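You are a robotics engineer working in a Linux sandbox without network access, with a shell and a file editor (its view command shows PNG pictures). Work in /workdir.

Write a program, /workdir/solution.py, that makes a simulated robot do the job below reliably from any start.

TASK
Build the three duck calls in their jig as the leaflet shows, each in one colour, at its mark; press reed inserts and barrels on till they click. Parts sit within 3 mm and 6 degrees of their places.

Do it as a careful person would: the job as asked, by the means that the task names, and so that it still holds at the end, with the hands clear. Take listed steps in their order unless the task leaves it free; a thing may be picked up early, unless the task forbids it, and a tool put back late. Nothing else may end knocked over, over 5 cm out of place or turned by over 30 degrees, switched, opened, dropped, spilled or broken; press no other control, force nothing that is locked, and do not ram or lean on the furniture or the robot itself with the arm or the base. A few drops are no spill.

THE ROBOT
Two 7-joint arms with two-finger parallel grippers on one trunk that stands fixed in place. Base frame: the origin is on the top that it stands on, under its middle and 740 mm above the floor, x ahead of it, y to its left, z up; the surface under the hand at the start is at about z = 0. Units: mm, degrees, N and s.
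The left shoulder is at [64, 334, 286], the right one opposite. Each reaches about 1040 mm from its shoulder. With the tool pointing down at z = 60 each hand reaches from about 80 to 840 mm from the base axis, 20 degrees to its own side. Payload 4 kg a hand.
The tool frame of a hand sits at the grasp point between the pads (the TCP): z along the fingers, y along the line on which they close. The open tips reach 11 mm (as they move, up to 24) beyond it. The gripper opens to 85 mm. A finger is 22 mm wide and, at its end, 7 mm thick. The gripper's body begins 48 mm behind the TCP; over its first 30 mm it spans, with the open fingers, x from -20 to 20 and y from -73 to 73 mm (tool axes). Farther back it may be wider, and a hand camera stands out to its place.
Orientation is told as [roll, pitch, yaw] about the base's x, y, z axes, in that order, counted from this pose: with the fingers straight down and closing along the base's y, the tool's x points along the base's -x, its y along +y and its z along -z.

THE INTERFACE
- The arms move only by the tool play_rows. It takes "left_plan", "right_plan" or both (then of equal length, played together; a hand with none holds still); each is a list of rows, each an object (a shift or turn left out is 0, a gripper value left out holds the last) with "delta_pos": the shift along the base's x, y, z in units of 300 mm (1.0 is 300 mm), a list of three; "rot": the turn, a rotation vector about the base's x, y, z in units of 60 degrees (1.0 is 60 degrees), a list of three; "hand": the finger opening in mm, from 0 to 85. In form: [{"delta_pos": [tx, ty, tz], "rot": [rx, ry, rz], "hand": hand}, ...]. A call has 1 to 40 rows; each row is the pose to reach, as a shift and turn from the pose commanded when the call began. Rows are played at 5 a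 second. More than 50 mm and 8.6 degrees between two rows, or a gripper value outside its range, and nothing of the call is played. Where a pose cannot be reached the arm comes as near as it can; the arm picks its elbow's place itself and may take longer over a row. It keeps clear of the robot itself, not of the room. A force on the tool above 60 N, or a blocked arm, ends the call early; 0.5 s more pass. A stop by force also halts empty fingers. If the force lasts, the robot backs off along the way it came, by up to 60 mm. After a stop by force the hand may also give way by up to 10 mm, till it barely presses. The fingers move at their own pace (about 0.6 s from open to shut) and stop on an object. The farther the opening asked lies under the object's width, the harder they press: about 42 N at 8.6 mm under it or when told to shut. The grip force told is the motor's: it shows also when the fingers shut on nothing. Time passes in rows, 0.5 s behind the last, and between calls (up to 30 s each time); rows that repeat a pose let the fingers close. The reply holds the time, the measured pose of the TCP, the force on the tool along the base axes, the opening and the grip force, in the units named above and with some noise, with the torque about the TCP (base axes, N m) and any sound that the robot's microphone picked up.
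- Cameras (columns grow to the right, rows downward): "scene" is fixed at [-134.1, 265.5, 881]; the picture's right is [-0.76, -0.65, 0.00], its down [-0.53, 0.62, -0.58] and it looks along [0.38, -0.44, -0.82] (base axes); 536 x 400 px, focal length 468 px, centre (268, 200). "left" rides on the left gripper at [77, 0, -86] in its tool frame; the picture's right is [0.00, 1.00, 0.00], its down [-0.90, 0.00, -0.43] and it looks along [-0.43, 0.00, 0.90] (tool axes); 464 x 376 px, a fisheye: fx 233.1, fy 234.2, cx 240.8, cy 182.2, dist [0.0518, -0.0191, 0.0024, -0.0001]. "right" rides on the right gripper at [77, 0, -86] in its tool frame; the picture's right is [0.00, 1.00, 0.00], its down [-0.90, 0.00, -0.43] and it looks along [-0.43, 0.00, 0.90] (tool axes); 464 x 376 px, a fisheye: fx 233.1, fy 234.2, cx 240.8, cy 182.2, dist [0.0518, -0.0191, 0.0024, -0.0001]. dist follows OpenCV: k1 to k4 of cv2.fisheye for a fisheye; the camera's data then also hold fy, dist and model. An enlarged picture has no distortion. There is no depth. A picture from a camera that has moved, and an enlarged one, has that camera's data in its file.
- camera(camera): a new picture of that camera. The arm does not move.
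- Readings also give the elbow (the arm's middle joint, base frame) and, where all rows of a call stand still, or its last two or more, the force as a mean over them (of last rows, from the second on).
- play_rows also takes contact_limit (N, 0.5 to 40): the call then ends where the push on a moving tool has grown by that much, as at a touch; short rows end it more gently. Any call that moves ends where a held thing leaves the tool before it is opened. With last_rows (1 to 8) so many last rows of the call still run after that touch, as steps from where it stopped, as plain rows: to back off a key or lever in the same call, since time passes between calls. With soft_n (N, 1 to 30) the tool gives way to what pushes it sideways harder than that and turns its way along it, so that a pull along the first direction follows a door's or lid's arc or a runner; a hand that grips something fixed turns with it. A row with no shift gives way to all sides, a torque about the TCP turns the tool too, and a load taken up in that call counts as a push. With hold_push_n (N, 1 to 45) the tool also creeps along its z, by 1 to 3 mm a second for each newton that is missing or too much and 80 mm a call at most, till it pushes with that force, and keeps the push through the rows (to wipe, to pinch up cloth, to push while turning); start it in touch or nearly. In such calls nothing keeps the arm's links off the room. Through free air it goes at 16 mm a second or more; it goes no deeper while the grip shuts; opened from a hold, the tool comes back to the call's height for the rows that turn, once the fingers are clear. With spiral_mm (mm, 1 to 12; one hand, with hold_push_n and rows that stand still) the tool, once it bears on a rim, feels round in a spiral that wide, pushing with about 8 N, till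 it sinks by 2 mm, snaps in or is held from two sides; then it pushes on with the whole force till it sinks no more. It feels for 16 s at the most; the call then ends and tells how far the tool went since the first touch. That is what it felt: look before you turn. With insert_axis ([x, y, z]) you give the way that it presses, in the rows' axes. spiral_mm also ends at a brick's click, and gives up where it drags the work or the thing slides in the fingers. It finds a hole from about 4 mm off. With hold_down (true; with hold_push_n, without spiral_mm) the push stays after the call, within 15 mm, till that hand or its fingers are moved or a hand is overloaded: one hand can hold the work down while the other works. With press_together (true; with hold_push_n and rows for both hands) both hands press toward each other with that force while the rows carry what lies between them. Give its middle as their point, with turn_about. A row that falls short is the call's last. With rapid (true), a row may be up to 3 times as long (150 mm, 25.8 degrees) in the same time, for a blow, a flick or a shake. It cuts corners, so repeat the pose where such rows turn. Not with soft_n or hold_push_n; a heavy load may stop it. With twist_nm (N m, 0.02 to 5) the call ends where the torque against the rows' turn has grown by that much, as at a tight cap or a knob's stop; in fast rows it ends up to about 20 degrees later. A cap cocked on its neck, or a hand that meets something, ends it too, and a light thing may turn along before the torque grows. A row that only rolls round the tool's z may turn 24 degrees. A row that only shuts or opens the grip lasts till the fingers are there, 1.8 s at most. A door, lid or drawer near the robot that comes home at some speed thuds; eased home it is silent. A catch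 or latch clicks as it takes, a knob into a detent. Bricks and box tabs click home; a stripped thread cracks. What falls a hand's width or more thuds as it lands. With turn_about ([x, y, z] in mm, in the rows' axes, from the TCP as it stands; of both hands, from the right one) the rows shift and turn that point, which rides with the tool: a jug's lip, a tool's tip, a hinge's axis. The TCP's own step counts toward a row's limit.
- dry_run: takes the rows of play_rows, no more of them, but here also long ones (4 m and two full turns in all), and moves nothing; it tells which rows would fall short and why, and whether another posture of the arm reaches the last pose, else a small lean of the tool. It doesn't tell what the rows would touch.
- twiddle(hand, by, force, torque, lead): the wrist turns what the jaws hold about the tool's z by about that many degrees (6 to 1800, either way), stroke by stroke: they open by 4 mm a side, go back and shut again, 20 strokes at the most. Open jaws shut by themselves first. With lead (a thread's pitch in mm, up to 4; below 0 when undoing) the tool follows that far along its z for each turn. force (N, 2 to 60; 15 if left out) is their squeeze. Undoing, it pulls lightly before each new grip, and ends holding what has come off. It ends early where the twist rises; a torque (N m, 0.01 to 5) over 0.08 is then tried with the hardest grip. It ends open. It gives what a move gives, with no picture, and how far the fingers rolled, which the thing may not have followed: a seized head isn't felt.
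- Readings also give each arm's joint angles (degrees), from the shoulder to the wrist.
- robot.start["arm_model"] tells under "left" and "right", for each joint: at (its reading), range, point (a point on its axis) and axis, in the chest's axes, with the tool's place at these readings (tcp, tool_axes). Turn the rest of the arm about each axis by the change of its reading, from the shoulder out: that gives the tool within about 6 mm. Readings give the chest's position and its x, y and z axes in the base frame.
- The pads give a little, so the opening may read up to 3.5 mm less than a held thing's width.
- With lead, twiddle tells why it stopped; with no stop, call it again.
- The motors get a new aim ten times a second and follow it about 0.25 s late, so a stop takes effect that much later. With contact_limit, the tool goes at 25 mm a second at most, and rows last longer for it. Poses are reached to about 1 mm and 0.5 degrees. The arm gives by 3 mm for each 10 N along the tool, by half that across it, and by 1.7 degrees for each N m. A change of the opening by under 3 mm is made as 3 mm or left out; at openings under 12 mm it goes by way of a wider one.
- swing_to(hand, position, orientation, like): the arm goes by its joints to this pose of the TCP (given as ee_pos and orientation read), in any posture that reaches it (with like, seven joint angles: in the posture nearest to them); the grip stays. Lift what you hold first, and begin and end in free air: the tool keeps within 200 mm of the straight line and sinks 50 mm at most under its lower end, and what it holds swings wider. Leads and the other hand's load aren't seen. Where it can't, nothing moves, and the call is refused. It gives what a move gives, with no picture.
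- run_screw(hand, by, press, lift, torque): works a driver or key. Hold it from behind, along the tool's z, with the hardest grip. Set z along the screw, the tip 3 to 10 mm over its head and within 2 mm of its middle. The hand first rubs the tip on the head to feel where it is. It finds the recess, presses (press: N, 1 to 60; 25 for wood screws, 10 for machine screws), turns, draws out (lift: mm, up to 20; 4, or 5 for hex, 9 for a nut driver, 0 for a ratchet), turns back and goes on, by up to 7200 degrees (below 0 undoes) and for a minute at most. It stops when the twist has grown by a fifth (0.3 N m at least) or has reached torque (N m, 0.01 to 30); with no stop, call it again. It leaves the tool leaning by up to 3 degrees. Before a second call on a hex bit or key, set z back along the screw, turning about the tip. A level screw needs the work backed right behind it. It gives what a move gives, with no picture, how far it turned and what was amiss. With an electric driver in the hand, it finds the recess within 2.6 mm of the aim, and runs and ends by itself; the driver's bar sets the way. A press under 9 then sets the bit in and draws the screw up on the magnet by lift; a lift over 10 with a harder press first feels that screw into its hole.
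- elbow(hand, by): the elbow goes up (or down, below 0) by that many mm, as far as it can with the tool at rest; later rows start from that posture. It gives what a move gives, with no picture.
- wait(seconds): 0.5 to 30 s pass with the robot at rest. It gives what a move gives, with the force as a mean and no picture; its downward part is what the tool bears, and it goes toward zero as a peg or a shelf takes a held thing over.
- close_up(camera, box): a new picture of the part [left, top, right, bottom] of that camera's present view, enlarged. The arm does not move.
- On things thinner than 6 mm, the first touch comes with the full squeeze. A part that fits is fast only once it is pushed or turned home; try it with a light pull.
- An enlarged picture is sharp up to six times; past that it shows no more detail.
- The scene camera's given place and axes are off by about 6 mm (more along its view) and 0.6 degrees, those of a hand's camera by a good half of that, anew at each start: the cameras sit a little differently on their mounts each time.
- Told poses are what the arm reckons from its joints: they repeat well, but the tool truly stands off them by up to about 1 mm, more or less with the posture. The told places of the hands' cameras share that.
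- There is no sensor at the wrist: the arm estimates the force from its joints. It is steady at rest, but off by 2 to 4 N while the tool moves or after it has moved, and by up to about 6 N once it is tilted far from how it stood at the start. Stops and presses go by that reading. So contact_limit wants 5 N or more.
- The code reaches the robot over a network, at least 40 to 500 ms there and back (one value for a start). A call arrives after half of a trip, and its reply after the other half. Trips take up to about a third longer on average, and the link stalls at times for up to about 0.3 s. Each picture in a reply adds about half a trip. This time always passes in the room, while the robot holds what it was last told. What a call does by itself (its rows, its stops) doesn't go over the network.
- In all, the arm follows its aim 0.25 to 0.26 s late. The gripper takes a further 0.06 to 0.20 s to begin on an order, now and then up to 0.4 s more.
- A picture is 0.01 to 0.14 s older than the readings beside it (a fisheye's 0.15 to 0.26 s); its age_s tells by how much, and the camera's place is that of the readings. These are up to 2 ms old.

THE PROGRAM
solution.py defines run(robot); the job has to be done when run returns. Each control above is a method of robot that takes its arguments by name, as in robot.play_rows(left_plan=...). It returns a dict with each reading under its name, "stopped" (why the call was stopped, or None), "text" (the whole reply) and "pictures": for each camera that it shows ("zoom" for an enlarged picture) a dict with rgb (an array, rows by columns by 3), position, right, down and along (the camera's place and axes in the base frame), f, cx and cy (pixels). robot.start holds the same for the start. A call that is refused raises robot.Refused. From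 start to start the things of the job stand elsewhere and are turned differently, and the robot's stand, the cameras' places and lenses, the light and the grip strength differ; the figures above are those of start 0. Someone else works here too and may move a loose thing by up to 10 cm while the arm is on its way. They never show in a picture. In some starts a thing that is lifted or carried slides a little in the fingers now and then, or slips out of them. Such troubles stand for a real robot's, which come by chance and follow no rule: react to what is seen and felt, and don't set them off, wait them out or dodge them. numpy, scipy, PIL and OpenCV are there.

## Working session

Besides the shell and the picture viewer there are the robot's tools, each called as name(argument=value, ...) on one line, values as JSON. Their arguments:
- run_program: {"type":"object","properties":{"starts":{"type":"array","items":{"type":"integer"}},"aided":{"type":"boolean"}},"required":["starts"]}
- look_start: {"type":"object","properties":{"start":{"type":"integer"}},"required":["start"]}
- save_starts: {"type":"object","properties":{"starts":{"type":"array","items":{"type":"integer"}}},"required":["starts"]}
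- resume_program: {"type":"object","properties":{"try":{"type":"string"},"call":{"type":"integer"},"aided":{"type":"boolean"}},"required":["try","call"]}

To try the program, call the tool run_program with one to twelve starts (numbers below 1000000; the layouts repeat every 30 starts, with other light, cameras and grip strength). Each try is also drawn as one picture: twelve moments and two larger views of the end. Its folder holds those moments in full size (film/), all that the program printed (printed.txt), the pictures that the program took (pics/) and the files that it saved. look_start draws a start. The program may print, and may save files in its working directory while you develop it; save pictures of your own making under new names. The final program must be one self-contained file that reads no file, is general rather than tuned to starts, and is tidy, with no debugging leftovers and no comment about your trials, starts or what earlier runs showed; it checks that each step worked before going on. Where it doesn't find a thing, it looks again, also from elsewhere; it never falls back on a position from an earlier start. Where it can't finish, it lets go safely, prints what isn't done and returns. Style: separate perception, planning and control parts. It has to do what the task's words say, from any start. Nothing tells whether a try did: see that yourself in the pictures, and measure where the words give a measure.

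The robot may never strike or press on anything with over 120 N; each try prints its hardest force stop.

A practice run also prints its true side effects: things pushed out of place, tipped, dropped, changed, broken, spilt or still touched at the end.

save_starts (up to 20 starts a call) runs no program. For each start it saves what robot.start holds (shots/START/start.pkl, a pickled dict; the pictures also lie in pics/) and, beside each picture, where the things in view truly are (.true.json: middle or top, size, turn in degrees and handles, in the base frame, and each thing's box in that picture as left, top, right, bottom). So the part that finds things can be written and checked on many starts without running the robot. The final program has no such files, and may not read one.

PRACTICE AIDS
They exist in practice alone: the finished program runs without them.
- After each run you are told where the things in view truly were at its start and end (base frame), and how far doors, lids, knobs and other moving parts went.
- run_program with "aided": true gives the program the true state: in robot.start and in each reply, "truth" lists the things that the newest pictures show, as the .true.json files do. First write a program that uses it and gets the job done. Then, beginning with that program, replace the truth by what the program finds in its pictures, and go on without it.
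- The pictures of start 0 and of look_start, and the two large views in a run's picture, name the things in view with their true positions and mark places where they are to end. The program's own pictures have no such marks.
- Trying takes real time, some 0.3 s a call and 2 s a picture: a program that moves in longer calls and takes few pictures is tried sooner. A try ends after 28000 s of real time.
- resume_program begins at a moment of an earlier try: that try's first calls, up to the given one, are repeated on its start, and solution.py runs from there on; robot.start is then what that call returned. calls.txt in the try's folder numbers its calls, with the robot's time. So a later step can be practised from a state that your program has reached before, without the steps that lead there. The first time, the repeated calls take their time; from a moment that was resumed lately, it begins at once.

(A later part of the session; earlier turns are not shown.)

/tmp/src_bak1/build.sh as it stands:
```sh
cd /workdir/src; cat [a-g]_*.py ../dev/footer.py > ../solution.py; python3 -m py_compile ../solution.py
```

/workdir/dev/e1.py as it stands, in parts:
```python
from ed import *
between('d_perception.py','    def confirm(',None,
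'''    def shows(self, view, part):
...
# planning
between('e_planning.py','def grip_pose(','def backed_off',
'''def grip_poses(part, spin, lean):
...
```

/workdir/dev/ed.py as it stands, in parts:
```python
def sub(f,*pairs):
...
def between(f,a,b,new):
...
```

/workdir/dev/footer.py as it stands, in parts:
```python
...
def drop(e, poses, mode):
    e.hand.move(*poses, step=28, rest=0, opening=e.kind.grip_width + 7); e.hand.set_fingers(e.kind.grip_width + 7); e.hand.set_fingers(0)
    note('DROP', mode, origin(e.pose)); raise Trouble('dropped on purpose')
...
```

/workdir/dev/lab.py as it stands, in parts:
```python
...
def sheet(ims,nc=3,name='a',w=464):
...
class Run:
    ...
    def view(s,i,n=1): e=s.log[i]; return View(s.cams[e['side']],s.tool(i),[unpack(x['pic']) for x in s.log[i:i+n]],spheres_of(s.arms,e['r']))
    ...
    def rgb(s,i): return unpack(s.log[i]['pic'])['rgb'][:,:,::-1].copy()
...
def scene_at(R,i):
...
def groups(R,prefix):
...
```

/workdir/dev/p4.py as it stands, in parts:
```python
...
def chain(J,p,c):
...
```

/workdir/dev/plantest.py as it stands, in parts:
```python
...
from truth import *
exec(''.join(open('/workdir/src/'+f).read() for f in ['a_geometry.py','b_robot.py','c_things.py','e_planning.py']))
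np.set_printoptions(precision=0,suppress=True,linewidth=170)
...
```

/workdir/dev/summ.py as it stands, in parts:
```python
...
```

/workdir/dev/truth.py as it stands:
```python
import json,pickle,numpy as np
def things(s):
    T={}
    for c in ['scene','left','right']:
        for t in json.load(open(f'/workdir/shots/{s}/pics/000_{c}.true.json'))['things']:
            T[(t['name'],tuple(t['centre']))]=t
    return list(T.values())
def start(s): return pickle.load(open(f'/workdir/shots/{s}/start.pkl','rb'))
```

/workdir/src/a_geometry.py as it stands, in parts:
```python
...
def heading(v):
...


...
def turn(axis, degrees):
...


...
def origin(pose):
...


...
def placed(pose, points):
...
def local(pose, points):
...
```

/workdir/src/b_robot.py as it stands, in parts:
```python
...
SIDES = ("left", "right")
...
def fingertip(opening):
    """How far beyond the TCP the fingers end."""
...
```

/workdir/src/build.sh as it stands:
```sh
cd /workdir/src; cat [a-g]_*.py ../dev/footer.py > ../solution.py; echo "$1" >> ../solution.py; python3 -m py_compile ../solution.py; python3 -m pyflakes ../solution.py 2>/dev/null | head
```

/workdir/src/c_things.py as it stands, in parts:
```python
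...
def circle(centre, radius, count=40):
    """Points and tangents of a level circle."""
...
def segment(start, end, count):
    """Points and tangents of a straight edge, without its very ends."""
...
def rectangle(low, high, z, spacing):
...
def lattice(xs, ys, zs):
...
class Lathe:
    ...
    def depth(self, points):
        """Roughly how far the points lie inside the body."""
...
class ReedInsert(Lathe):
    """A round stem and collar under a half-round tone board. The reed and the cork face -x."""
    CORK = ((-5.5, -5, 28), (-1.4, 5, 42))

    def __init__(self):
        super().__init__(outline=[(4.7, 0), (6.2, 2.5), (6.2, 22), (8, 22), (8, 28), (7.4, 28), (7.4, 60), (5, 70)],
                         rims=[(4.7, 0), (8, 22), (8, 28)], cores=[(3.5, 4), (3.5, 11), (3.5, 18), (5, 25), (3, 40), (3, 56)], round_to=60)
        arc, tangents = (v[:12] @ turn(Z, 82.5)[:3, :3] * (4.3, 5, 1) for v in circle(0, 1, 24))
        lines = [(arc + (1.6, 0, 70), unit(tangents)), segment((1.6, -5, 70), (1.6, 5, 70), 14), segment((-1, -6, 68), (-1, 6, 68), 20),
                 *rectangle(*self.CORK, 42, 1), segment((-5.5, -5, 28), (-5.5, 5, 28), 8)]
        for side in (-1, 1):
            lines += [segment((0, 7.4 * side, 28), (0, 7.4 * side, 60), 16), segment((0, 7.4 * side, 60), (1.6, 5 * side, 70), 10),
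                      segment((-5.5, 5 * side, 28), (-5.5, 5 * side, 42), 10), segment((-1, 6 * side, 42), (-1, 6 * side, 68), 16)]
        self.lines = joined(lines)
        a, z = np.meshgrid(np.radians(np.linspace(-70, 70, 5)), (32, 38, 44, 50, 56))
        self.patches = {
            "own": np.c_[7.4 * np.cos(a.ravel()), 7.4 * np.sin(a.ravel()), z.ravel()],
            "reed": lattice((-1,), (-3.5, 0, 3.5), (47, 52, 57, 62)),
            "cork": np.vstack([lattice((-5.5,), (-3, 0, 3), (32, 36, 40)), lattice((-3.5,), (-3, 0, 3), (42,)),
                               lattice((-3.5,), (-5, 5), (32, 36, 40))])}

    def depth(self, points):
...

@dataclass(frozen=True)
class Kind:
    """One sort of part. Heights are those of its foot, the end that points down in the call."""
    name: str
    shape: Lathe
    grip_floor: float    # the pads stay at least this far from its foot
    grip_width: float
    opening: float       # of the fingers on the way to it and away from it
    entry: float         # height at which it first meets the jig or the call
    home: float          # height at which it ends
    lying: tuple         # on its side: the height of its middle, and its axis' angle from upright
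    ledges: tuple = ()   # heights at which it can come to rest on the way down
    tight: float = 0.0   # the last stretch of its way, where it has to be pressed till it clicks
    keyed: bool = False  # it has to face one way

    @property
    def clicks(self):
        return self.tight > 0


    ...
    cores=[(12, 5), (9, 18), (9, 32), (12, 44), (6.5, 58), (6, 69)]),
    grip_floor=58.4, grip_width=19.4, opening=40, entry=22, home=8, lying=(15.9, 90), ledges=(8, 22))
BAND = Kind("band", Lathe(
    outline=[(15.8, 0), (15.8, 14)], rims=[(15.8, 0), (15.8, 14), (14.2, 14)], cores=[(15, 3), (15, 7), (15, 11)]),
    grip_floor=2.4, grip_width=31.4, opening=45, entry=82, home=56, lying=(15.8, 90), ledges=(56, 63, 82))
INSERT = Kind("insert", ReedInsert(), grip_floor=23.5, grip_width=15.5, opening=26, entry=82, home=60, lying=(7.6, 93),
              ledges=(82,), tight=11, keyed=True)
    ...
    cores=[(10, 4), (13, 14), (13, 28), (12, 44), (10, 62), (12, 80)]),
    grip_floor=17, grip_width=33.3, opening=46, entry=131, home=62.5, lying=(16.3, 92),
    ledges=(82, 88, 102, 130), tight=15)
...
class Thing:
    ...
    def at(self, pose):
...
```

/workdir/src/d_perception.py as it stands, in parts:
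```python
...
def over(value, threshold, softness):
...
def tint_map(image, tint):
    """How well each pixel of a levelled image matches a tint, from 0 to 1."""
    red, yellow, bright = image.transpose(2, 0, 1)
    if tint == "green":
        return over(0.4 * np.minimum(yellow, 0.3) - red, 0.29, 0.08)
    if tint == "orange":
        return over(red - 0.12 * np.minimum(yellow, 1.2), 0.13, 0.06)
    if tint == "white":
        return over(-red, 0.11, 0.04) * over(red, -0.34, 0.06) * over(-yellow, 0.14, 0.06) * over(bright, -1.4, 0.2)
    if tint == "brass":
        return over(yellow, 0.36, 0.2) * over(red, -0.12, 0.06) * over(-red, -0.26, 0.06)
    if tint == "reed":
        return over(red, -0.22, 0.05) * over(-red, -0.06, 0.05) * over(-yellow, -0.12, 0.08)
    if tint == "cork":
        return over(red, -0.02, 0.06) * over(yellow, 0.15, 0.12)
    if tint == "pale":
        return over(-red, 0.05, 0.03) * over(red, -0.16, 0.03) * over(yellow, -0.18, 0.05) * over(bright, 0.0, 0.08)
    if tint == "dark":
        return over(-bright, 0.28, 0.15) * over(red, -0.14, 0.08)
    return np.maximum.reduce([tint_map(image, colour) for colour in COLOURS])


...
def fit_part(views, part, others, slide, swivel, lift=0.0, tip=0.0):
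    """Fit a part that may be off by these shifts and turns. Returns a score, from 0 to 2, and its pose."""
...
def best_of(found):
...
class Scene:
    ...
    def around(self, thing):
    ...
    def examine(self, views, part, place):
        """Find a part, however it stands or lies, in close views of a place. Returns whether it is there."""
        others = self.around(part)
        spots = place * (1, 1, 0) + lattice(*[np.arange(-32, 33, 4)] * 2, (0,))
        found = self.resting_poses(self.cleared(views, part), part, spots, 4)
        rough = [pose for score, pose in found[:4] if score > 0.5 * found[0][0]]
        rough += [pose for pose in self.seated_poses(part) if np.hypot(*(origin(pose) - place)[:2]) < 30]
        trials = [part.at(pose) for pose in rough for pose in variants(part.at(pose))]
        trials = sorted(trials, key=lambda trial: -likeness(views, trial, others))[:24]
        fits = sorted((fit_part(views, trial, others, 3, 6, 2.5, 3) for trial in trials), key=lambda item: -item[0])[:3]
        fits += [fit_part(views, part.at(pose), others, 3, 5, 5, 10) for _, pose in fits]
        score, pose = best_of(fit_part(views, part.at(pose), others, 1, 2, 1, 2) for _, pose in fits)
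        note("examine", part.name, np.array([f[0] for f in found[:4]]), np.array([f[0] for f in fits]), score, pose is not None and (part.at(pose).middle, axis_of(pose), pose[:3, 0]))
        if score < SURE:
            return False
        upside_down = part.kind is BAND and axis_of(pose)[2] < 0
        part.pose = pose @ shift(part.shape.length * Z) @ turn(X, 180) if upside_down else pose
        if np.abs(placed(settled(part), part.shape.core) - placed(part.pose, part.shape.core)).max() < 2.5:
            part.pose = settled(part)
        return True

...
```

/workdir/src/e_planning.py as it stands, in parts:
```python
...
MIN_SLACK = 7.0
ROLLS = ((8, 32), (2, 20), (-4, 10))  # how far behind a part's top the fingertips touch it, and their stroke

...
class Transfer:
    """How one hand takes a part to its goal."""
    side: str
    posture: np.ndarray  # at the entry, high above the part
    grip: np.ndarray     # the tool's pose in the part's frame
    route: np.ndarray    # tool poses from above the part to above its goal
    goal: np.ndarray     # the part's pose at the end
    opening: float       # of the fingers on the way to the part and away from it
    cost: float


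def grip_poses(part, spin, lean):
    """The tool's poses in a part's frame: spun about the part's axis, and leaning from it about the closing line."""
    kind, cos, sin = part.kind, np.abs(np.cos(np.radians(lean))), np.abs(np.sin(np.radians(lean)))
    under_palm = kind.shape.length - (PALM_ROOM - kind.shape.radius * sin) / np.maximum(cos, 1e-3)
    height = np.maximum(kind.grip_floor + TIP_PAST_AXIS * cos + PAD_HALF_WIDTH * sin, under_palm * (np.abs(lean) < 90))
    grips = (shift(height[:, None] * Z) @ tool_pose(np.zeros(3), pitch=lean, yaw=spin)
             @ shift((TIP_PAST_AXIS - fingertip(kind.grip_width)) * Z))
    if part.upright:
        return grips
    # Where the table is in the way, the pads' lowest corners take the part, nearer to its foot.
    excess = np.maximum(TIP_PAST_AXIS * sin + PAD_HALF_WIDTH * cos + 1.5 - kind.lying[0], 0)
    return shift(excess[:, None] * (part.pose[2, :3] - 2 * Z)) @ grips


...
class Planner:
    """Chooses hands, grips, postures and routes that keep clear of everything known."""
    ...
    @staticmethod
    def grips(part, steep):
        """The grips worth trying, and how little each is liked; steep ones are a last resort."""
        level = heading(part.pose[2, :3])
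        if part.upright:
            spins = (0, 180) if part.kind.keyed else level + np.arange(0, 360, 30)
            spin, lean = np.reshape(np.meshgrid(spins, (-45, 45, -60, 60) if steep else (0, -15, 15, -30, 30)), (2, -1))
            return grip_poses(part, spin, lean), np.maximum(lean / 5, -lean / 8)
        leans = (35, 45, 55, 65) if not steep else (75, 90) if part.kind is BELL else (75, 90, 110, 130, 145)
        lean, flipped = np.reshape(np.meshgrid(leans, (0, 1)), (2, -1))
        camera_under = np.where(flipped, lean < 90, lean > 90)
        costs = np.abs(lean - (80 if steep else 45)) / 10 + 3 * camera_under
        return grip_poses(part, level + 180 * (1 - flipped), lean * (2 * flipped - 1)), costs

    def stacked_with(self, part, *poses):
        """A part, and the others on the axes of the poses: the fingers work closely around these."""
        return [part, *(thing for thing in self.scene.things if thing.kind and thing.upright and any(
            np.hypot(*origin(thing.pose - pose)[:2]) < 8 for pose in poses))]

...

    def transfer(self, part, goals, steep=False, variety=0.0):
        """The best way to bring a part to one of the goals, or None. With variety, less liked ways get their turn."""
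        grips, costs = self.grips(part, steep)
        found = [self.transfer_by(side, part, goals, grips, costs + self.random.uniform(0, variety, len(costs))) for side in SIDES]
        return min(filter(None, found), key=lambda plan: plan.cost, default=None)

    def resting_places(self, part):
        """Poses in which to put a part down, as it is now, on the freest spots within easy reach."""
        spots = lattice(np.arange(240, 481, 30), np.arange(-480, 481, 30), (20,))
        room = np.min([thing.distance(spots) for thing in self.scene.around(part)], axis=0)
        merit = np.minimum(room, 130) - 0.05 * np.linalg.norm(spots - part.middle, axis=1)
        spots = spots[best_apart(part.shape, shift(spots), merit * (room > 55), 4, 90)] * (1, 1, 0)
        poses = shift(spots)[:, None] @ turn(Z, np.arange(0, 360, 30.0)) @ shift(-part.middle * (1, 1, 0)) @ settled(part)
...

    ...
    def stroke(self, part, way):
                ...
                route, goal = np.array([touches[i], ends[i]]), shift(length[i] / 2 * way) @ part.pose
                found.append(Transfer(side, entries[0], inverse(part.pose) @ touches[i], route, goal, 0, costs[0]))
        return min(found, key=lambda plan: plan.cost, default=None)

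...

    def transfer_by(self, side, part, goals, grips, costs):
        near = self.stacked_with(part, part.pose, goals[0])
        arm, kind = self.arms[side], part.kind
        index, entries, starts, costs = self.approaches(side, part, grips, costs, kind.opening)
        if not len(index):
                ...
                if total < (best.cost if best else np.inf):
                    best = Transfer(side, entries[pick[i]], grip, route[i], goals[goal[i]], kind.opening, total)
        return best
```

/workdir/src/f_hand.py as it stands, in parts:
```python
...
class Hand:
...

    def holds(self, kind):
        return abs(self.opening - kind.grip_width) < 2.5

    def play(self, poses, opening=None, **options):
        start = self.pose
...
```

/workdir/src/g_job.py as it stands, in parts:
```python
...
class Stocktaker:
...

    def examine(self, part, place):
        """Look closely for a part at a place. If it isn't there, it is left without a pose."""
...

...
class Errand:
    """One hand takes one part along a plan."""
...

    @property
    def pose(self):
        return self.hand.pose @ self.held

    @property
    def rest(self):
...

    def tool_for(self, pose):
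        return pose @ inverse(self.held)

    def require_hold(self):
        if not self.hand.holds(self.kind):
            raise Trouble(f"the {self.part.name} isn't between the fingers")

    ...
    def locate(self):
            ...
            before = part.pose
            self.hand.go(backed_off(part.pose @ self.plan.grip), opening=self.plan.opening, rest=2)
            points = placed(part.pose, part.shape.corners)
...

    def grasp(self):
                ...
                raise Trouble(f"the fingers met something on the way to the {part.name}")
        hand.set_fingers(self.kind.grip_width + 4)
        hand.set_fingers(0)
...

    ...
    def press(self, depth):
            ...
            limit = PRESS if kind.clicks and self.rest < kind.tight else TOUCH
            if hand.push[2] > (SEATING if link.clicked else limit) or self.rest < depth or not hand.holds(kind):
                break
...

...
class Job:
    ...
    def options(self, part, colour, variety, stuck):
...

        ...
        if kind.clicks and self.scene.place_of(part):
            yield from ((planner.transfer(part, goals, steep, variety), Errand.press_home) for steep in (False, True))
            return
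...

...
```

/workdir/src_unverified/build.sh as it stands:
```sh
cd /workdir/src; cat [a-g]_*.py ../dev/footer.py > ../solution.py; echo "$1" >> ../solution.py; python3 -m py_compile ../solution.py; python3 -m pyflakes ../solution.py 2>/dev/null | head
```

View /workdir/view/a.png

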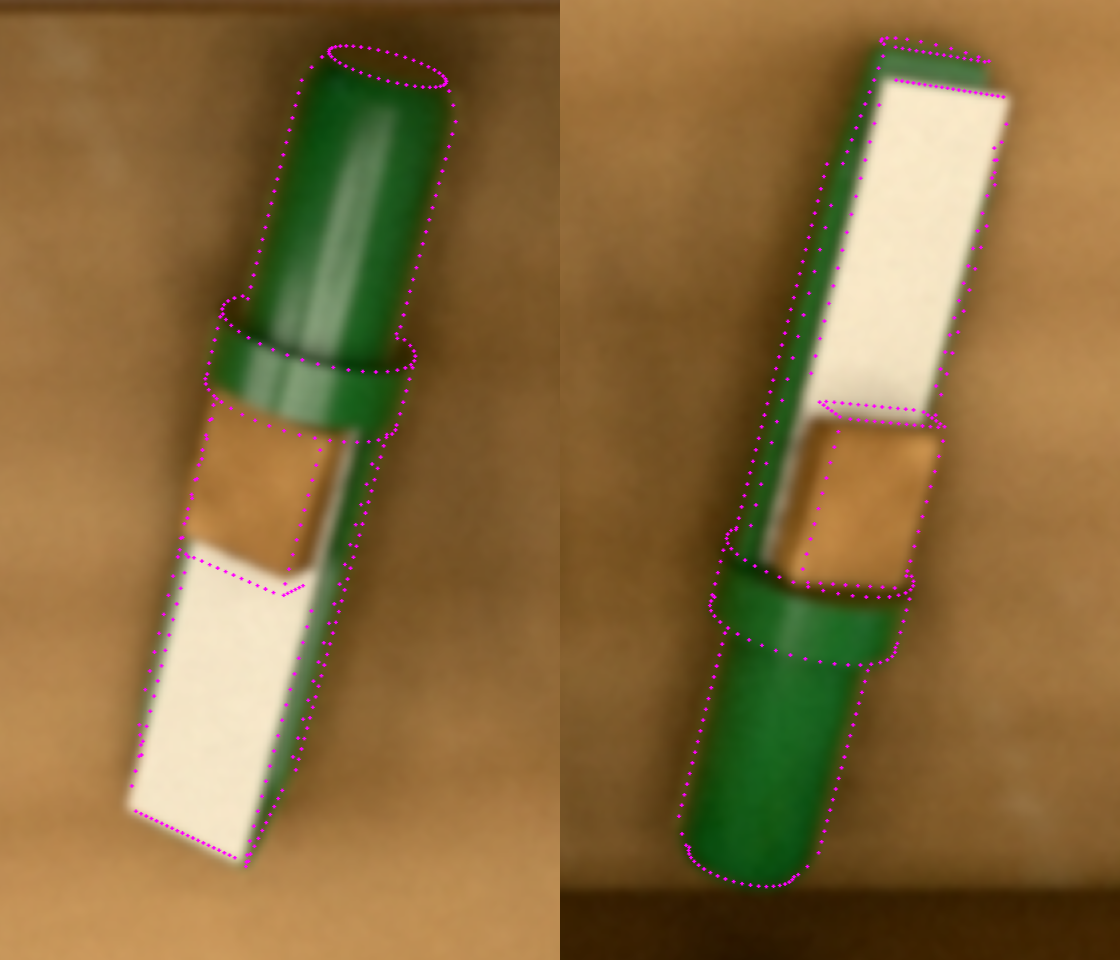

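```bash
cd /workdir; python3 - <<'E'
import sys; sys.path.insert(0,'dev')
from ed import *
sub('c_things.py',
("CORK = ((-5.5, -5, 28), (-1.4, 5, 42))","CORK = ((-5.4, -5.2, 28), (-1.4, 5.2, 40.8))"),
('''segment((-1, -6, 68), (-1, 6, 68), 20),
                 *rectangle(*self.CORK, 42, 1), segment((-5.5, -5, 28), (-5.5, 5, 28), 8)]''','''segment((-1, -6, 68), (-1, 6, 68), 20),
                 *rectangle(*self.CORK, 40.8, 1), segment((-5.4, -5, 28), (-5.4, 5, 28), 8)]'''),
('''segment((-5.5, 5 * side, 28), (-5.5, 5 * side, 42), 10), segment((-1, 6 * side, 42), (-1, 6 * side, 68), 16)]''',
 '''segment((-5.4, 5.2 * side, 28), (-5.4, 5.2 * side, 40.8), 10), segment((-1, 6.2 * side, 41), (-1, 6.2 * side, 68), 16)]'''),
('''            "own": np.c_[7.4 * np.cos(a.ravel()), 7.4 * np.sin(a.ravel()), z.ravel()],''',
 '''            "own": np.vstack([np.c_[7.4 * np.cos(a.ravel()), 7.4 * np.sin(a.ravel()), z.ravel()],
                              *(circle(z * Z, 6.2, 8)[0] for z in (6, 12, 18))]),'''),
('''lattice((-5.5,), (-3, 0, 3), (32, 36, 40)), lattice((-3.5,), (-3, 0, 3), (42,)),
                               lattice((-3.5,), (-5, 5), (32, 36, 40))])}''','''lattice((-5.4,), (-3, 0, 3), (31, 34, 37)), lattice((-3.5,), (-3, 0, 3), (40.8,)),
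                               lattice((-3.5,), (-5.2, 5.2), (31, 34, 37))])}'''),
('''@dataclass(frozen=True)
class Kind:''','''@dataclass(frozen=True)
class Hold:
    """A place to take a part."""
    floor: float    # the pads stay at least this far from its foot
    width: float
    opening: float  # of the fingers on the way to it and away from it


@dataclass(frozen=True)
class Kind:'''),
('''    grip_floor: float    # the pads stay at least this far from its foot
    grip_width: float
    opening: float       # of the fingers on the way to it and away from it
''','''    holds: tuple         # the first is for putting it on, the last can be reached from either end
'''),
("grip_floor=58.4, grip_width=19.4, opening=40,","holds=(Hold(58.4, 19.4, 40), Hold(0, 31.4, 45)),"),
("grip_floor=2.4, grip_width=31.4, opening=45,","holds=(Hold(2.4, 31.4, 45),),"),
("grip_floor=23.5, grip_width=15.5, opening=26,","holds=(Hold(23.5, 15.5, 26),),"),
("grip_floor=17, grip_width=33.3, opening=46,","holds=(Hold(17, 33.3, 46),),"))
sub('d_perception.py',
("over(red, -0.22, 0.05) * over(-red, -0.06, 0.05)","over(red, -0.3, 0.05) * over(-red, -0.06, 0.05)"),
("over(red, -0.02, 0.06) * over(yellow, 0.15, 0.12)","over(red, -0.02, 0.06) * over(yellow, 0.1, 0.08)"),
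('''        rough = [pose for score, pose in found[:4] if score > 0.5 * found[0][0]]
''','''        found = [(score, pose) for score, pose in found if not self.intrudes(part, pose, 5)]
        rough = [pose for score, pose in found[:4] if score > 0.5 * found[0][0]]
'''),
('''        score, pose = best_of(fit_part(views, part.at(pose), others, 1, 2, 1, 2) for _, pose in fits)
''','''        score, pose = best_of(fit_part(views, part.at(pose), others, 1, 2, 1, 2) for _, pose in fits if not self.intrudes(part, pose, 2))
'''),
('''    def examine(self''','''    def intrudes(self, part, pose, depth):
        """Whether a part, if it lay at a pose, would reach so deep into something else."""
        core = placed(pose, part.shape.core)
        return not part.at(pose).upright and any(thing.shape.depth(local(thing.pose, core)).max() > depth + thing.berth
                                                 for thing in self.around(part))

    def examine(self'''))
sub('e_planning.py',
('''    opening: float       # of the fingers on the way to the part and away from it
''','''    hold: Hold
'''),
("def grip_poses(part, spin, lean):","def grip_poses(part, hold, spin, lean):"),
("kind.grip_floor +","hold.floor +"),("fingertip(kind.grip_width)","fingertip(hold.width)"),
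("route, goal, 0, costs[0]))","route, goal, SHUT, costs[0]))"),
("ROLLS = (","SHUT = Hold(0, 0, 0)\nROLLS = ("),
('''    def transfer_by(self, side, part, goals, grips, costs):''','''    def transfer_by(self, side, part, goals, hold, grips, costs):'''),
("goals[goal[i]], kind.opening, total)","goals[goal[i]], hold, total)"),
("kind.opening","hold.opening"))
between('e_planning.py','    def grips(part','    def stacked_with','''    def grips(part, awkward):
        """A hold, the grips there that are worth trying, and how little each is liked; awkward ones are a last resort."""
        level, hold = heading(part.pose[2, :3]), part.kind.holds[-1 if awkward and not part.upright else 0]
        if part.upright:
            spins = (0, 180) if part.kind.keyed and not awkward else level + np.arange(0, 360, 30)
            spin, lean = np.reshape(np.meshgrid(spins, np.arange(-60, 61, 15) if awkward else np.arange(-30, 31, 15)), (2, -1))
            return hold, grip_poses(part, hold, spin, lean), np.maximum(lean / 5, -lean / 8)
        lean, flipped = np.reshape(np.meshgrid((45, 60, 75, 90, 110, 130, 145) if awkward else (35, 45, 55, 65), (0, 1)), (2, -1))
        camera_under = np.where(flipped, lean < 90, lean > 90)
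        costs = np.abs(lean - (80 if awkward else 45)) / 10 + 3 * camera_under
        return hold, grip_poses(part, hold, level + 180 * (1 - flipped), lean * (2 * flipped - 1)), costs

''')
between('e_planning.py','    def transfer(self','    def resting_places','''    def transfer(self, part, goals, awkward=False, variety=0.0):
        """The best way to bring a part to one of the goals, or None. With variety, less liked ways get their turn."""
        hold, grips, costs = self.grips(part, awkward)
        found = [self.transfer_by(side, part, goals, hold, grips, costs + self.random.uniform(0, variety, len(costs))) for side in SIDES]
        return min(filter(None, found), key=lambda plan: plan.cost, default=None)

''')
sub('f_hand.py',('''    def holds(self, kind):
        return abs(self.opening - kind.grip_width) < 2.5

''',''))
sub('g_job.py',
('''    def tool_for(self''','''    @property
    def holding(self):
        return abs(self.hand.opening - self.plan.hold.width) < 2.5

    def tool_for(self'''),
("self.hand.holds(self.kind)","self.holding"),("hand.holds(self.kind)","self.holding"),("hand.holds(kind)","self.holding"),
("self.plan.opening","self.plan.hold.opening"),("self.kind.grip_width","self.plan.hold.width"),
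("planner.transfer(part, goals, steep, variety), Errand.press_home) for steep in","planner.transfer(part, goals, awkward, variety), Errand.press_home) for awkward in"))
E
sed -i 's/e.kind.grip_width/e.plan.hold.width/g' dev/footer.py; grep -n "grip_width\|grip_floor\|steep" src/*.py; sh src/build.sh
cat > dev/t26.py <<'E'
from p4 import *
def examine_all(d,prefix='study',limit=99):
    R=Run(d)
    for g in groups(R,prefix)[:limit]:
        S=scene_at(R,g[0]); name=R.log[g[0]]['tag'][6:]; V=[R.view(i) for i in g]
        P=[p for p in S.loose if p.name==name]; p=next((p for p in P if p.pose is None),None)
        o=origin(V[-1].pose); ray=V[-1].pose[:3,:3]@np.r_[(np.array(V[-1].size)/2-V[-1].centre)/V[-1].focal,1]; place=o+ray*(16-o[2])/ray[2]
        if p is None: p=min(P,key=lambda p:np.linalg.norm(p.middle-place)); place=p.middle
        p.pose=None; yield R,S,p,V,place,g
if __name__=='__main__':
  for d,prefix,n in (('029_start29','study green insert',5),('029_start24','study green insert',1),('029_start24','study white bell',1)):
    for R,S,p,V,place,g in examine_all(d,prefix,n):
        QUIET[0]=False; ok=S.examine(V,p,place); QUIET[0]=True
        if ok:
            J=Job.__new__(Job); J.scene=S
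            class rig: planner=Planner(R.arms,S)
            J.rig=rig; print(chain(J,p,p.colour))
E
python3 dev/t26.py | sed 's/array//g'
```

```text
src/f_hand.py:52:        return float(self.reading("grip_width"))
examine green insert [0.7  0.69 0.43 0.35] [0.99 0.98 0.98 1.   1.01 1.  ] 1.0 (([432.34, -32.49,   7.43]), ([ 0.97, -0.24, -0.03]), ([ 0.1 ,  0.51, -0.86]))
layR7>staR4>preR0
examine green insert [0.7  0.67 0.48 0.41] [1.03 1.   1.   1.01 1.02 1.01] 1.01 (([432.16, -32.47,   6.66]), ([ 0.97, -0.24, -0.03]), ([ 0.09,  0.47, -0.88]))
layR7>staR4>preR0
examine green insert [] [] 0.0 False
examine green insert [0.71 0.7  0.54 0.39] [1.01 1.01 1.   1.03 1.02 1.05] 1.05 (([432.23, -32.57,   6.87]), ([ 0.97, -0.24, -0.04]), ([ 0.09,  0.49, -0.87]))
layR7>staR3>preR0
examine green insert [0.69 0.68 0.52 0.41] [1.04 1.01 1.01 1.03 1.04 1.  ] 1.03 (([432.33, -32.33,   6.66]), ([ 0.97, -0.24, -0.03]), ([ 0.1 ,  0.49, -0.87]))
layR7>staR3>preR0
examine green insert [0.59 0.54 0.39 0.35] [1.2  1.2  1.05 1.16 1.21 1.18] 1.2 (([164.45,  19.09,  57.04]), ([0.03, 0.  , 1.  ]), ([ 0.99, -0.11, -0.03]))
R3
examine white bell [0.89 0.44 0.41 0.38] [1.14 0.6  1.13 0.57] 1.12 (([112.15, 196.06,  16.37]), ([-0.03,  1.  , -0.  ]), ([ 0., -0., -1.]))
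layR4>L5
```

```bash
cd /workdir; sh src/build.sh "DROP=0.8; DROP_KINDS=('insert',)"
```

```text
(no output)
```

run_program(starts=[2,3,4,5], aided=true)

```text
start 2: the program ran to its end; ended at 1482 s after 768 calls; force stops 0; side effects: none; picture: runs/030_start2/film.png
truly, at the start (base frame, mm): orange call bell middle [225.0, 161.0, 37.0], turned 54.0 degrees; brass band middle [381.0, -145.0, 7.0], turned -44.0 degrees; green call bell middle [272.0, -63.0, 37.0], turned -178.0 degrees; brass band middle [425.0, -207.0, 7.0], turned 0.0 degrees; white call bell middle [489.0, 94.0, 37.0], turned -109.0 degrees; brass band middle [103.0, -235.0, 7.0], turned 124.0 degrees; orange reed insert middle [484.0, 314.0, 39.0], turned -84.0 degrees; orange call barrel middle [478.0, -309.0, 16.0], turned -115.0 degrees; green reed insert middle [480.0, 362.0, 39.0], turned -84.0 degrees; green call barrel middle [492.0, 39.0, 16.0], turned -4.0 degrees; white reed insert middle [475.0, 409.0, 39.0], turned -84.0 degrees; white call barrel middle [376.0, -318.0, 16.0], turned -78.0 degrees; duck call set leaflet middle [659.0, 85.0, 133.0], turned -90.0 degrees; reed block middle [480.0, 362.0, 10.0], turned -84.0 degrees
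truly, at the end (base frame, mm): orange call bell middle [358.0, 170.0, 45.0], turned 56.0 degrees; brass band middle [359.0, 171.0, 63.0], turned -43.0 degrees; green call bell middle [358.0, 85.0, 45.0], turned -178.0 degrees; brass band middle [358.0, 86.0, 63.0], turned -1.0 degrees; white call bell middle [358.0, 0.0, 45.0], turned -109.0 degrees; brass band middle [359.0, 0.0, 63.0], turned 124.0 degrees; orange reed insert middle [358.0, 170.0, 95.0], turned -89.0 degrees; orange call barrel middle [358.0, 171.0, 105.0], turned -180.0 degrees; green reed insert middle [358.0, 85.0, 95.0], turned -87.0 degrees; green call barrel middle [358.0, 85.0, 105.0], turned 168.0 degrees; white reed insert middle [358.0, 0.0, 95.0], turned -90.0 degrees; white call barrel middle [358.0, 0.0, 105.0], turned 180.0 degrees
green call: dropped on purpose

start 3: the program ran to its end; ended at 2886 s after 1494 calls; force stops 0; side effects: none; picture: runs/030_start3/film.png
truly, at the start (base frame, mm): orange call bell middle [452.0, 101.0, 37.0], turned 103.0 degrees; brass band middle [355.0, -195.0, 7.0], turned -92.0 degrees; green call bell middle [369.0, 422.0, 37.0], turned 46.0 degrees; brass band middle [217.0, -31.0, 7.0], turned 116.0 degrees; white call bell middle [194.0, 245.0, 37.0], turned 0.0 degrees; brass band middle [196.0, -350.0, 7.0], turned -81.0 degrees; orange reed insert middle [342.0, 198.0, 39.0], turned -88.0 degrees; orange call barrel middle [367.0, -295.0, 16.0], turned 85.0 degrees; green reed insert middle [340.0, 245.0, 39.0], turned -88.0 degrees; green call barrel middle [448.0, -135.0, 16.0], turned -172.0 degrees; white reed insert middle [338.0, 293.0, 39.0], turned -88.0 degrees; white call barrel middle [171.0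, -209.0, 16.0], turned 16.0 degrees; reed block middle [340.0, 245.0, 10.0], turned -88.0 degrees; duck call set leaflet middle [660.0, -40.0, 133.0], turned -91.0 degrees
truly, at the end (base frame, mm): orange call bell middle [358.0, 70.0, 45.0], turned 103.0 degrees; brass band middle [358.0, -16.0, 63.0], turned -101.0 degrees; green call bell middle [358.0, -15.0, 45.0], turned 46.0 degrees; brass band middle [359.0, 69.0, 63.0], turned 116.0 degrees; white call bell middle [358.0, -101.0, 45.0], turned 1.0 degrees; brass band middle [358.0, -101.0, 63.0], turned -80.0 degrees; orange reed insert middle [342.0, 140.0, 8.0], turned -71.0 degrees; orange call barrel middle [367.0, -295.0, 16.0], turned 85.0 degrees; green reed insert middle [358.0, -16.0, 95.0], turned -90.0 degrees; green call barrel middle [358.0, -15.0, 105.0], turned 104.0 degrees; white reed insert middle [358.0, -101.0, 95.0], turned -90.0 degrees; white call barrel middle [358.0, -100.0, 105.0], turned 180.0 degrees
orange call: dropped on purpose
green call: dropped on purpose
white call: dropped on purpose
Not done: the orange call lacks its insert, barrel.

start 4: the program ran to its end; ended at 2066 s after 1006 calls; force stops 0; side effects: none; picture: runs/030_start4/film.png
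truly, at the start (base frame, mm): orange call bell middle [126.0, 180.0, 37.0], turned -2.0 degrees; brass band middle [499.0, -34.0, 7.0], turned -80.0 degrees; green call bell middle [324.0, 313.0, 37.0], turned -63.0 degrees; brass band middle [268.0, -302.0, 7.0], turned 70.0 degrees; white call bell middle [480.0, 33.0, 37.0], turned 73.0 degrees; brass band middle [156.0, -280.0, 7.0], turned -166.0 degrees; orange reed insert middle [493.0, 218.0, 39.0], turned -102.0 degrees; orange call barrel middle [137.0, 26.0, 16.0], turned -14.0 degrees; green reed insert middle [502.0, 265.0, 39.0], turned -102.0 degrees; green call barrel middle [278.0, -198.0, 16.0], turned -114.0 degrees; white reed insert middle [512.0, 312.0, 39.0], turned -102.0 degrees; white call barrel middle [455.0, -168.0, 16.0], turned 66.0 degrees; reed block middle [502.0, 265.0, 10.0], turned -102.0 degrees; duck call set leaflet middle [661.0, 31.0, 133.0], turned -90.0 degrees
truly, at the end (base frame, mm): orange call bell middle [357.0, 120.0, 45.0], turned -2.0 degrees; brass band middle [357.0, 121.0, 63.0], turned -79.0 degrees; green call bell middle [358.0, 35.0, 45.0], turned -61.0 degrees; brass band middle [358.0, 35.0, 63.0], turned 73.0 degrees; white call bell middle [358.0, -51.0, 45.0], turned 74.0 degrees; brass band middle [358.0, -51.0, 63.0], turned -166.0 degrees; orange reed insert middle [357.0, 120.0, 95.0], turned -90.0 degrees; orange call barrel middle [357.0, 120.0, 105.0], turned -180.0 degrees; green reed insert middle [358.0, 35.0, 95.0], turned -90.0 degrees; green call barrel middle [358.0, 35.0, 105.0], turned -169.0 degrees; white reed insert middle [358.0, -51.0, 95.0], turned -90.0 degrees; white call barrel middle [358.0, -51.0, 105.0], turned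 -150.0 degrees
orange call: dropped on purpose
green call: dropped on purpose
white call: dropped on purpose

start 5: the program ran to its end; ended at 2495 s after 1401 calls; force stops 0; side effects: none; picture: runs/030_start5/film.png
truly, at the start (base frame, mm): orange call bell middle [189.0, 133.0, 37.0], turned 0.0 degrees; brass band middle [281.0, -134.0, 7.0], turned 82.0 degrees; green call bell middle [74.0, 72.0, 37.0], turned -12.0 degrees; brass band middle [417.0, 21.0, 7.0], turned 76.0 degrees; white call bell middle [153.0, 32.0, 37.0], turned -80.0 degrees; brass band middle [309.0, -280.0, 7.0], turned 158.0 degrees; orange reed insert middle [415.0, 166.0, 39.0], turned -90.0 degrees; orange call barrel middle [168.0, -145.0, 16.0], turned 56.0 degrees; green reed insert middle [415.0, 214.0, 39.0], turned -90.0 degrees; green call barrel middle [231.0, 38.0, 16.0], turned -108.0 degrees; white reed insert middle [414.0, 262.0, 39.0], turned -90.0 degrees; white call barrel middle [211.0, -402.0, 16.0], turned -84.0 degrees; duck call set leaflet middle [578.0, 36.0, 133.0], turned -93.0 degrees; reed block middle [415.0, 214.0, 10.0], turned -90.0 degrees
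truly, at the end (base frame, mm): orange call bell middle [309.0, 120.0, 45.0], turned 1.0 degrees; brass band middle [308.0, 35.0, 63.0], turned 82.0 degrees; green call bell middle [308.0, 35.0, 45.0], turned -12.0 degrees; brass band middle [309.0, 121.0, 63.0], turned 77.0 degrees; white call bell middle [308.0, -51.0, 45.0], turned -80.0 degrees; brass band middle [308.0, -51.0, 63.0], turned 158.0 degrees; orange reed insert middle [309.0, 120.0, 95.0], turned -90.0 degrees; orange call barrel middle [309.0, 120.0, 105.0], turned 61.0 degrees; green reed insert middle [383.0, 155.0, 8.0], turned -7.0 degrees; green call barrel middle [231.0, 38.0, 16.0], turned -108.0 degrees; white reed insert middle [308.0, -51.0, 95.0], turned -89.0 degrees; white call barrel middle [308.0, -50.0, 105.0], turned 150.0 degrees
orange call: dropped on purpose
green call: dropped on purpose
white call: dropped on purpose
Not done: the green call lacks its insert, barrel.
```

```bash
cd /workdir; python3 dev/summ.py 030 | uniq | grep -v "check \[\]" | uniq | cut -c1-330; for s in 3 5; do grep -E "likely|examine|DROP" runs/030_start$s/notes.txt | sed 's/array//g' | cut -c1-230 | head -9; echo; done
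```

```text
2 belR0|belL0|belL0|banR2|banR2|banL5|insL4|insL4 route5 T|insL5:stand_on|insL1:press_home|insL2|barR2|barL2:lay_down|barR3|barR3
3 belL0|belL3|belR0|banL1|banL2|banL3|insR4 route10 T|insR4 lift T|insR6|insR5 hover T|insR4:roll_aside|insR-2:roll_aside|insR6:lay_down|insR3:stand_on|insR0:press_home T|barL7|barL2
     TROUBLE no way insert orange 1
4 belR0|belR2|belL0|banR2|banL2|banL4|insL4 route5 T|insL0|insL4 route4 T|insL1|insL2 lift T|insL2|barR1|barL3:lay_down|barR3|barL1
5 belR0|belR1|belR0|banR1|banL2|banL2|insR4 hover T|insR1:press_home|insL4 route5 T|insL2 route6 T|insR12:stand_on|insL1:press_home T|barL3|barR5
     TROUBLE no way insert green 1
DROP route10 [357.08  70.15 111.9 ]
likely orange insert [(0.66, ([338., 142.,   8.])), (0.44, ([357.,  70.,  95.])), (0.41, ([312., 122.,  56.]))]
examine orange insert [0.7  0.62 0.58 0.44] [1.19 1.15 0.95 1.17 1.14 0.93] 1.17 (([341.46, 140.22,   7.01]), ([ 0.94,  0.34, -0.02]), ([-0.17,  0.42, -0.89]))
DROP lift [339.76 244.98  48.61]
likely orange insert [(0.67, ([340., 143.,   8.])), (0.42, ([315., 124.,  56.])), (0.42, ([357.,  70.,  95.]))]
examine orange insert [0.69 0.62 0.57 0.44] [1.15 1.13 1.   1.13 1.11 1.  ] 1.15 (([341.58, 140.08,   6.68]), ([ 0.94,  0.34, -0.02]), ([-0.18,  0.43, -0.88]))
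examine green insert [0.58 0.51 0.37 0.33] [1.2  1.17 1.16 1.18 1.21 1.17] 1.24 (([340.43, 246.13,  38.74]), ([ 0.01, -0.  ,  1.  ]), ([ 1.  ,  0.06, -0.01]))
DROP hover [357.18 -99.81 123.43]
likely orange insert [(0.65, ([339., 142.,   8.])), (0.44, ([315., 125.,  56.])), (0.43, ([357.,  70.,  95.]))]

DROP hover [308.12 120.05 123.11]
likely orange insert [(0.57, ([308., 120.,  95.])), (0.56, ([ 526., -590.,    8.])), (0.47, ([ 495., -589.,   35.])), (0.41, ([ 574., -590.,    8.]))]
examine orange insert [0.25 0.23 0.17 0.16] [1.23 1.2  1.19 1.22 1.21 1.23] 1.24 (([308.88, 120.08,  95.86]), ([ 0.01, -0.01,  1.  ]), ([ 0.85,  0.53, -0.  ]))
DROP route5 [352.34 109.24 159.  ]
likely green insert [(0.73, ([380., 154.,   8.])), (0.4, ([366., 113.,  29.])), (0.35, ([379., 140.,  56.])), (0.25, ([308.,  35., 113.]))]
examine green insert [0.72 0.54 0.44 0.38] [1.14 1.12 1.09 1.18 1.13 1.17] 1.16 (([382.92, 155.06,   7.42]), ([ 0.11,  0.99, -0.03]), ([-0.46,  0.02, -0.89]))
DROP route6 [343.8   53.76 159.6 ]
likely green insert [(0.73, ([380., 154.,   8.])), (0.58, ([380., 113.,   8.])), (0.35, ([380., 140.,  56.])), (0.25, ([308.,  35., 113.]))]
examine green insert [0.72 0.54 0.44 0.38] [1.31 1.19 1.16 1.3  1.26 1.28] 1.32 (([383.06, 155.33,   7.81]), ([ 0.11,  0.99, -0.05]), ([-0.47,  0.01, -0.88]))
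```

```bash
cd /workdir; cat > dev/t27.py <<'E'
from lab import *
ims=[]
for d,n in (('030_start3','orange'),('030_start5','green')):
    R=Run(d); g=groups(R,f'study {n} insert')[0]; ims+=[R.rgb(i) for i in g[::2]]
sheet(ims,4,w=330)
E
python3 dev/t27.py; awk '/== white insert/{f=1} f' runs/030_start3/notes.txt | grep -v "^pic\|^leaflet\|barrel\|^block\|^slot" | sed 's/array//g' | cut -c1-170 | sed -n 10,75p
```

```text
examine white insert [0.71 0.6  0.53 0.53] [1.12 1.1  1.1  1.1  1.06 1.05] 1.09 (([435.32, -96.54,   5.18]), ([ 0.99,  0.08, -0.1 ]), ([ 0.1 , -0.03,  0.99]))
== white insert right 3.75 roll_aside [  0.    0.  -85.2] [  0.    0.  -85.2]
near white insert 1.18 [-0.28  0.16 -0.  ] [-0.66 -0.06 -0.94]
  heard 1460.4 None stopped in row 7 (right hand): the force on the tool changed by as much as was asked; the commanded pose now l
roll [ 0.71  0.54 -0.15] [0.  0.1 2.1]
rolled [0.31 9.24 0.05] [ 1.4 -2.3  1.7]
examine white insert [0.82 0.66 0.62 0.54] [1.19 1.17 1.15 1.14 1.14 1.13] 1.18 (([434.38, -87.19,   6.57]), ([ 1.  ,  0.09, -0.05]), ([0.04, 0.07, 1.  ]))
== white insert right -2.5 roll_aside [ 0.    0.   94.89] [ 0.    0.   94.89]
near white insert 1.04 [ 0.11 -0.37 -0.01] [-0.85 -0.09 -0.57]
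  heard 1539.5 None stopped in row 9 (right hand): the force on the tool changed by as much as was asked; the commanded pose now l
roll [ 0.72  0.44 -2.63] [0.1 0.6 2.1]
rolled [-1.38 31.14 -2.43] [ 1.2 -4.9  4.3]
examine white insert [0.81 0.69 0.62 0.56] [1.11 1.09 1.09 1.06 1.09 1.06] 1.08 (([432.43, -55.26,   7.15]), ([ 0.99,  0.09, -0.05]), ([ 0.05, -0.  ,  1.  ]))
== white insert right 6.07 lay_down [   0.     -3.   -174.96] [ 0.   -3.   65.04]
near white insert 1.18 [-0.55 -0.28 -0.  ] [-1.04 -0.09 -0.19]
grip 15.9 [-0.6   0.46  0.07] [-1.  -0.6 -1.4]
  heard 1649.5 None stopped in row 8 (right hand): the force on the tool changed by as much as was asked; the commanded pose now l
examine white insert [0.81 0.57 0.54 0.54] [1.21 1.19 1.19 1.21 1.21 1.2 ] 1.22 (([ 480.18, -420.01,    7.68]), ([-0.43, -0.9 , -0.03]), ([-0.05, -0.01,  1.  ]))
== white insert right 2.9 stand_on [   0.     48.   -115.21] [  0.   -45.   117.53]
near white insert 1.2 [0.57 0.39 0.02] [0.94 1.9  0.21]
grip 15.9 [ 0.12 -0.15  0.45] [ 0.7 -1.4  2.7]
held 0.71[ 0.3 -0.  -0.1] 0.73[ 0.1 -0.  -0.1] 0.27[-0.  -0.1 -6. ] 0.27[ 0.  -0.1 -6.1]
jig [-0.43  0.75  0.29]
bell 0.67 [0.17 0.65 0.29]
lowered [ 0.07  0.61 11.09] [-0.2 -0.1 -0.8]
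pressed [0.3  1.24 8.89] [ 0.   0.4 -0.8] False
examine white insert [0.22 0.16 0.14 0.09] [1.03 1.02 1.02 1.06 1.01 1.04] 1.08 (([ 358.01, -100.17,   95.93]), ([0.02, 0.  , 1.  ]), ([-0.23,  0.97,  0.  ]))
== white insert right 0.43 press_home [ -0.91   0.08 -76.82] [   0.      0.   -179.99]
near white insert 0.93 [-0.33  0.12  0.  ] [-0.   -0.    0.67]
grip 15.9 [-0.07 -0.08  0.94] [-1.1 -0.7  2. ]
  heard 1813.4 snap None
pressed [ 1.07  0.7  -0.57] [-1.8 -1.9 16.7] True
done 1.22
home? [0. 0. 0.] 0.0 0.0
verify green insert 0.98
home? [-0.15  0.15  0.03] 1.74 0.83
verify white insert 0.92
home? [ 0.27  0.36 -1.04] 0.71 0.89
TROUBLE check []
likely orange insert [(0.66, ([339., 143.,   8.])), (0.55, ([302., 126.,   8.])), (0.43, ([315., 124.,  56.])), (0.42, ([357.,  70.,  95.]))]
examine orange insert [0.7  0.62 0.58 0.48] [1.23 1.09 1.01 1.24 1.23 1.  ] 1.24 (([341.56, 140.07,   6.62]), ([ 0.94,  0.34, -0.03]), ([-0.18,  0.42, -0.89]))
TROUBLE no way insert orange 1
verify green insert 1.17
home? [-0.41  0.76 -0.19] 1.81 0.09
verify white insert 1.05
home? [ 0.26  0.34 -1.07] 0.78 0.58
TROUBLE check []
likely orange insert [(0.65, ([339., 143.,   8.])), (0.44, ([315., 124.,  56.])), (0.43, ([357.,  70.,  95.]))]
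examine orange insert [0.7  0.63 0.58 0.47] [1.23 1.22 0.96 1.21 1.21 1.01] 1.24 (([341.51, 139.98,   7.55]), ([ 0.94,  0.34, -0.03]), ([-0.19,  0.44, -0.88]))
TROUBLE no way insert orange 1
verify green insert 1.12
home? [-0.43  0.67  0.1 ] 1.77 0.04
verify white insert 1.13
home? [ 0.26  0.66 -0.89] 0.88 0.74
TROUBLE check []
likely orange insert [(0.66, ([340., 144.,   8.])), (0.54, ([302., 126.,   8.])), (0.42, ([357.,  70.,  95.])), (0.41, ([313., 122.,  56.]))]
examine orange insert [0.7  0.62 0.57 0.47] [1.16 0.97 0.92 1.13 0.97 0.94] 1.16 (([341.47, 140.05,   7.16]), ([ 0.94,  0.34, -0.03]), ([-0.18,  0.41, -0.89]))
TROUBLE no way insert orange 1
verify green insert 1.08
home? [-0.58  0.81  0.37] 1.72 0.46
verify white insert 1.0
home? [ 0.27  0.37 -0.46] 0.7 0.48
TROUBLE check []
likely orange insert [(0.66, ([339., 143.,   8.])), (0.43, ([357.,  70.,  95.])), (0.41, ([317., 124.,  56.]))]
examine orange insert [0.7  0.63 0.58 0.45] [1.18 1.16 0.96 1.18 1.19 0.95] 1.21 (([341.52, 140.23,   7.2 ]), ([ 0.94,  0.34, -0.05]), ([-0.19,  0.41, -0.89]))
other end 0.75
```

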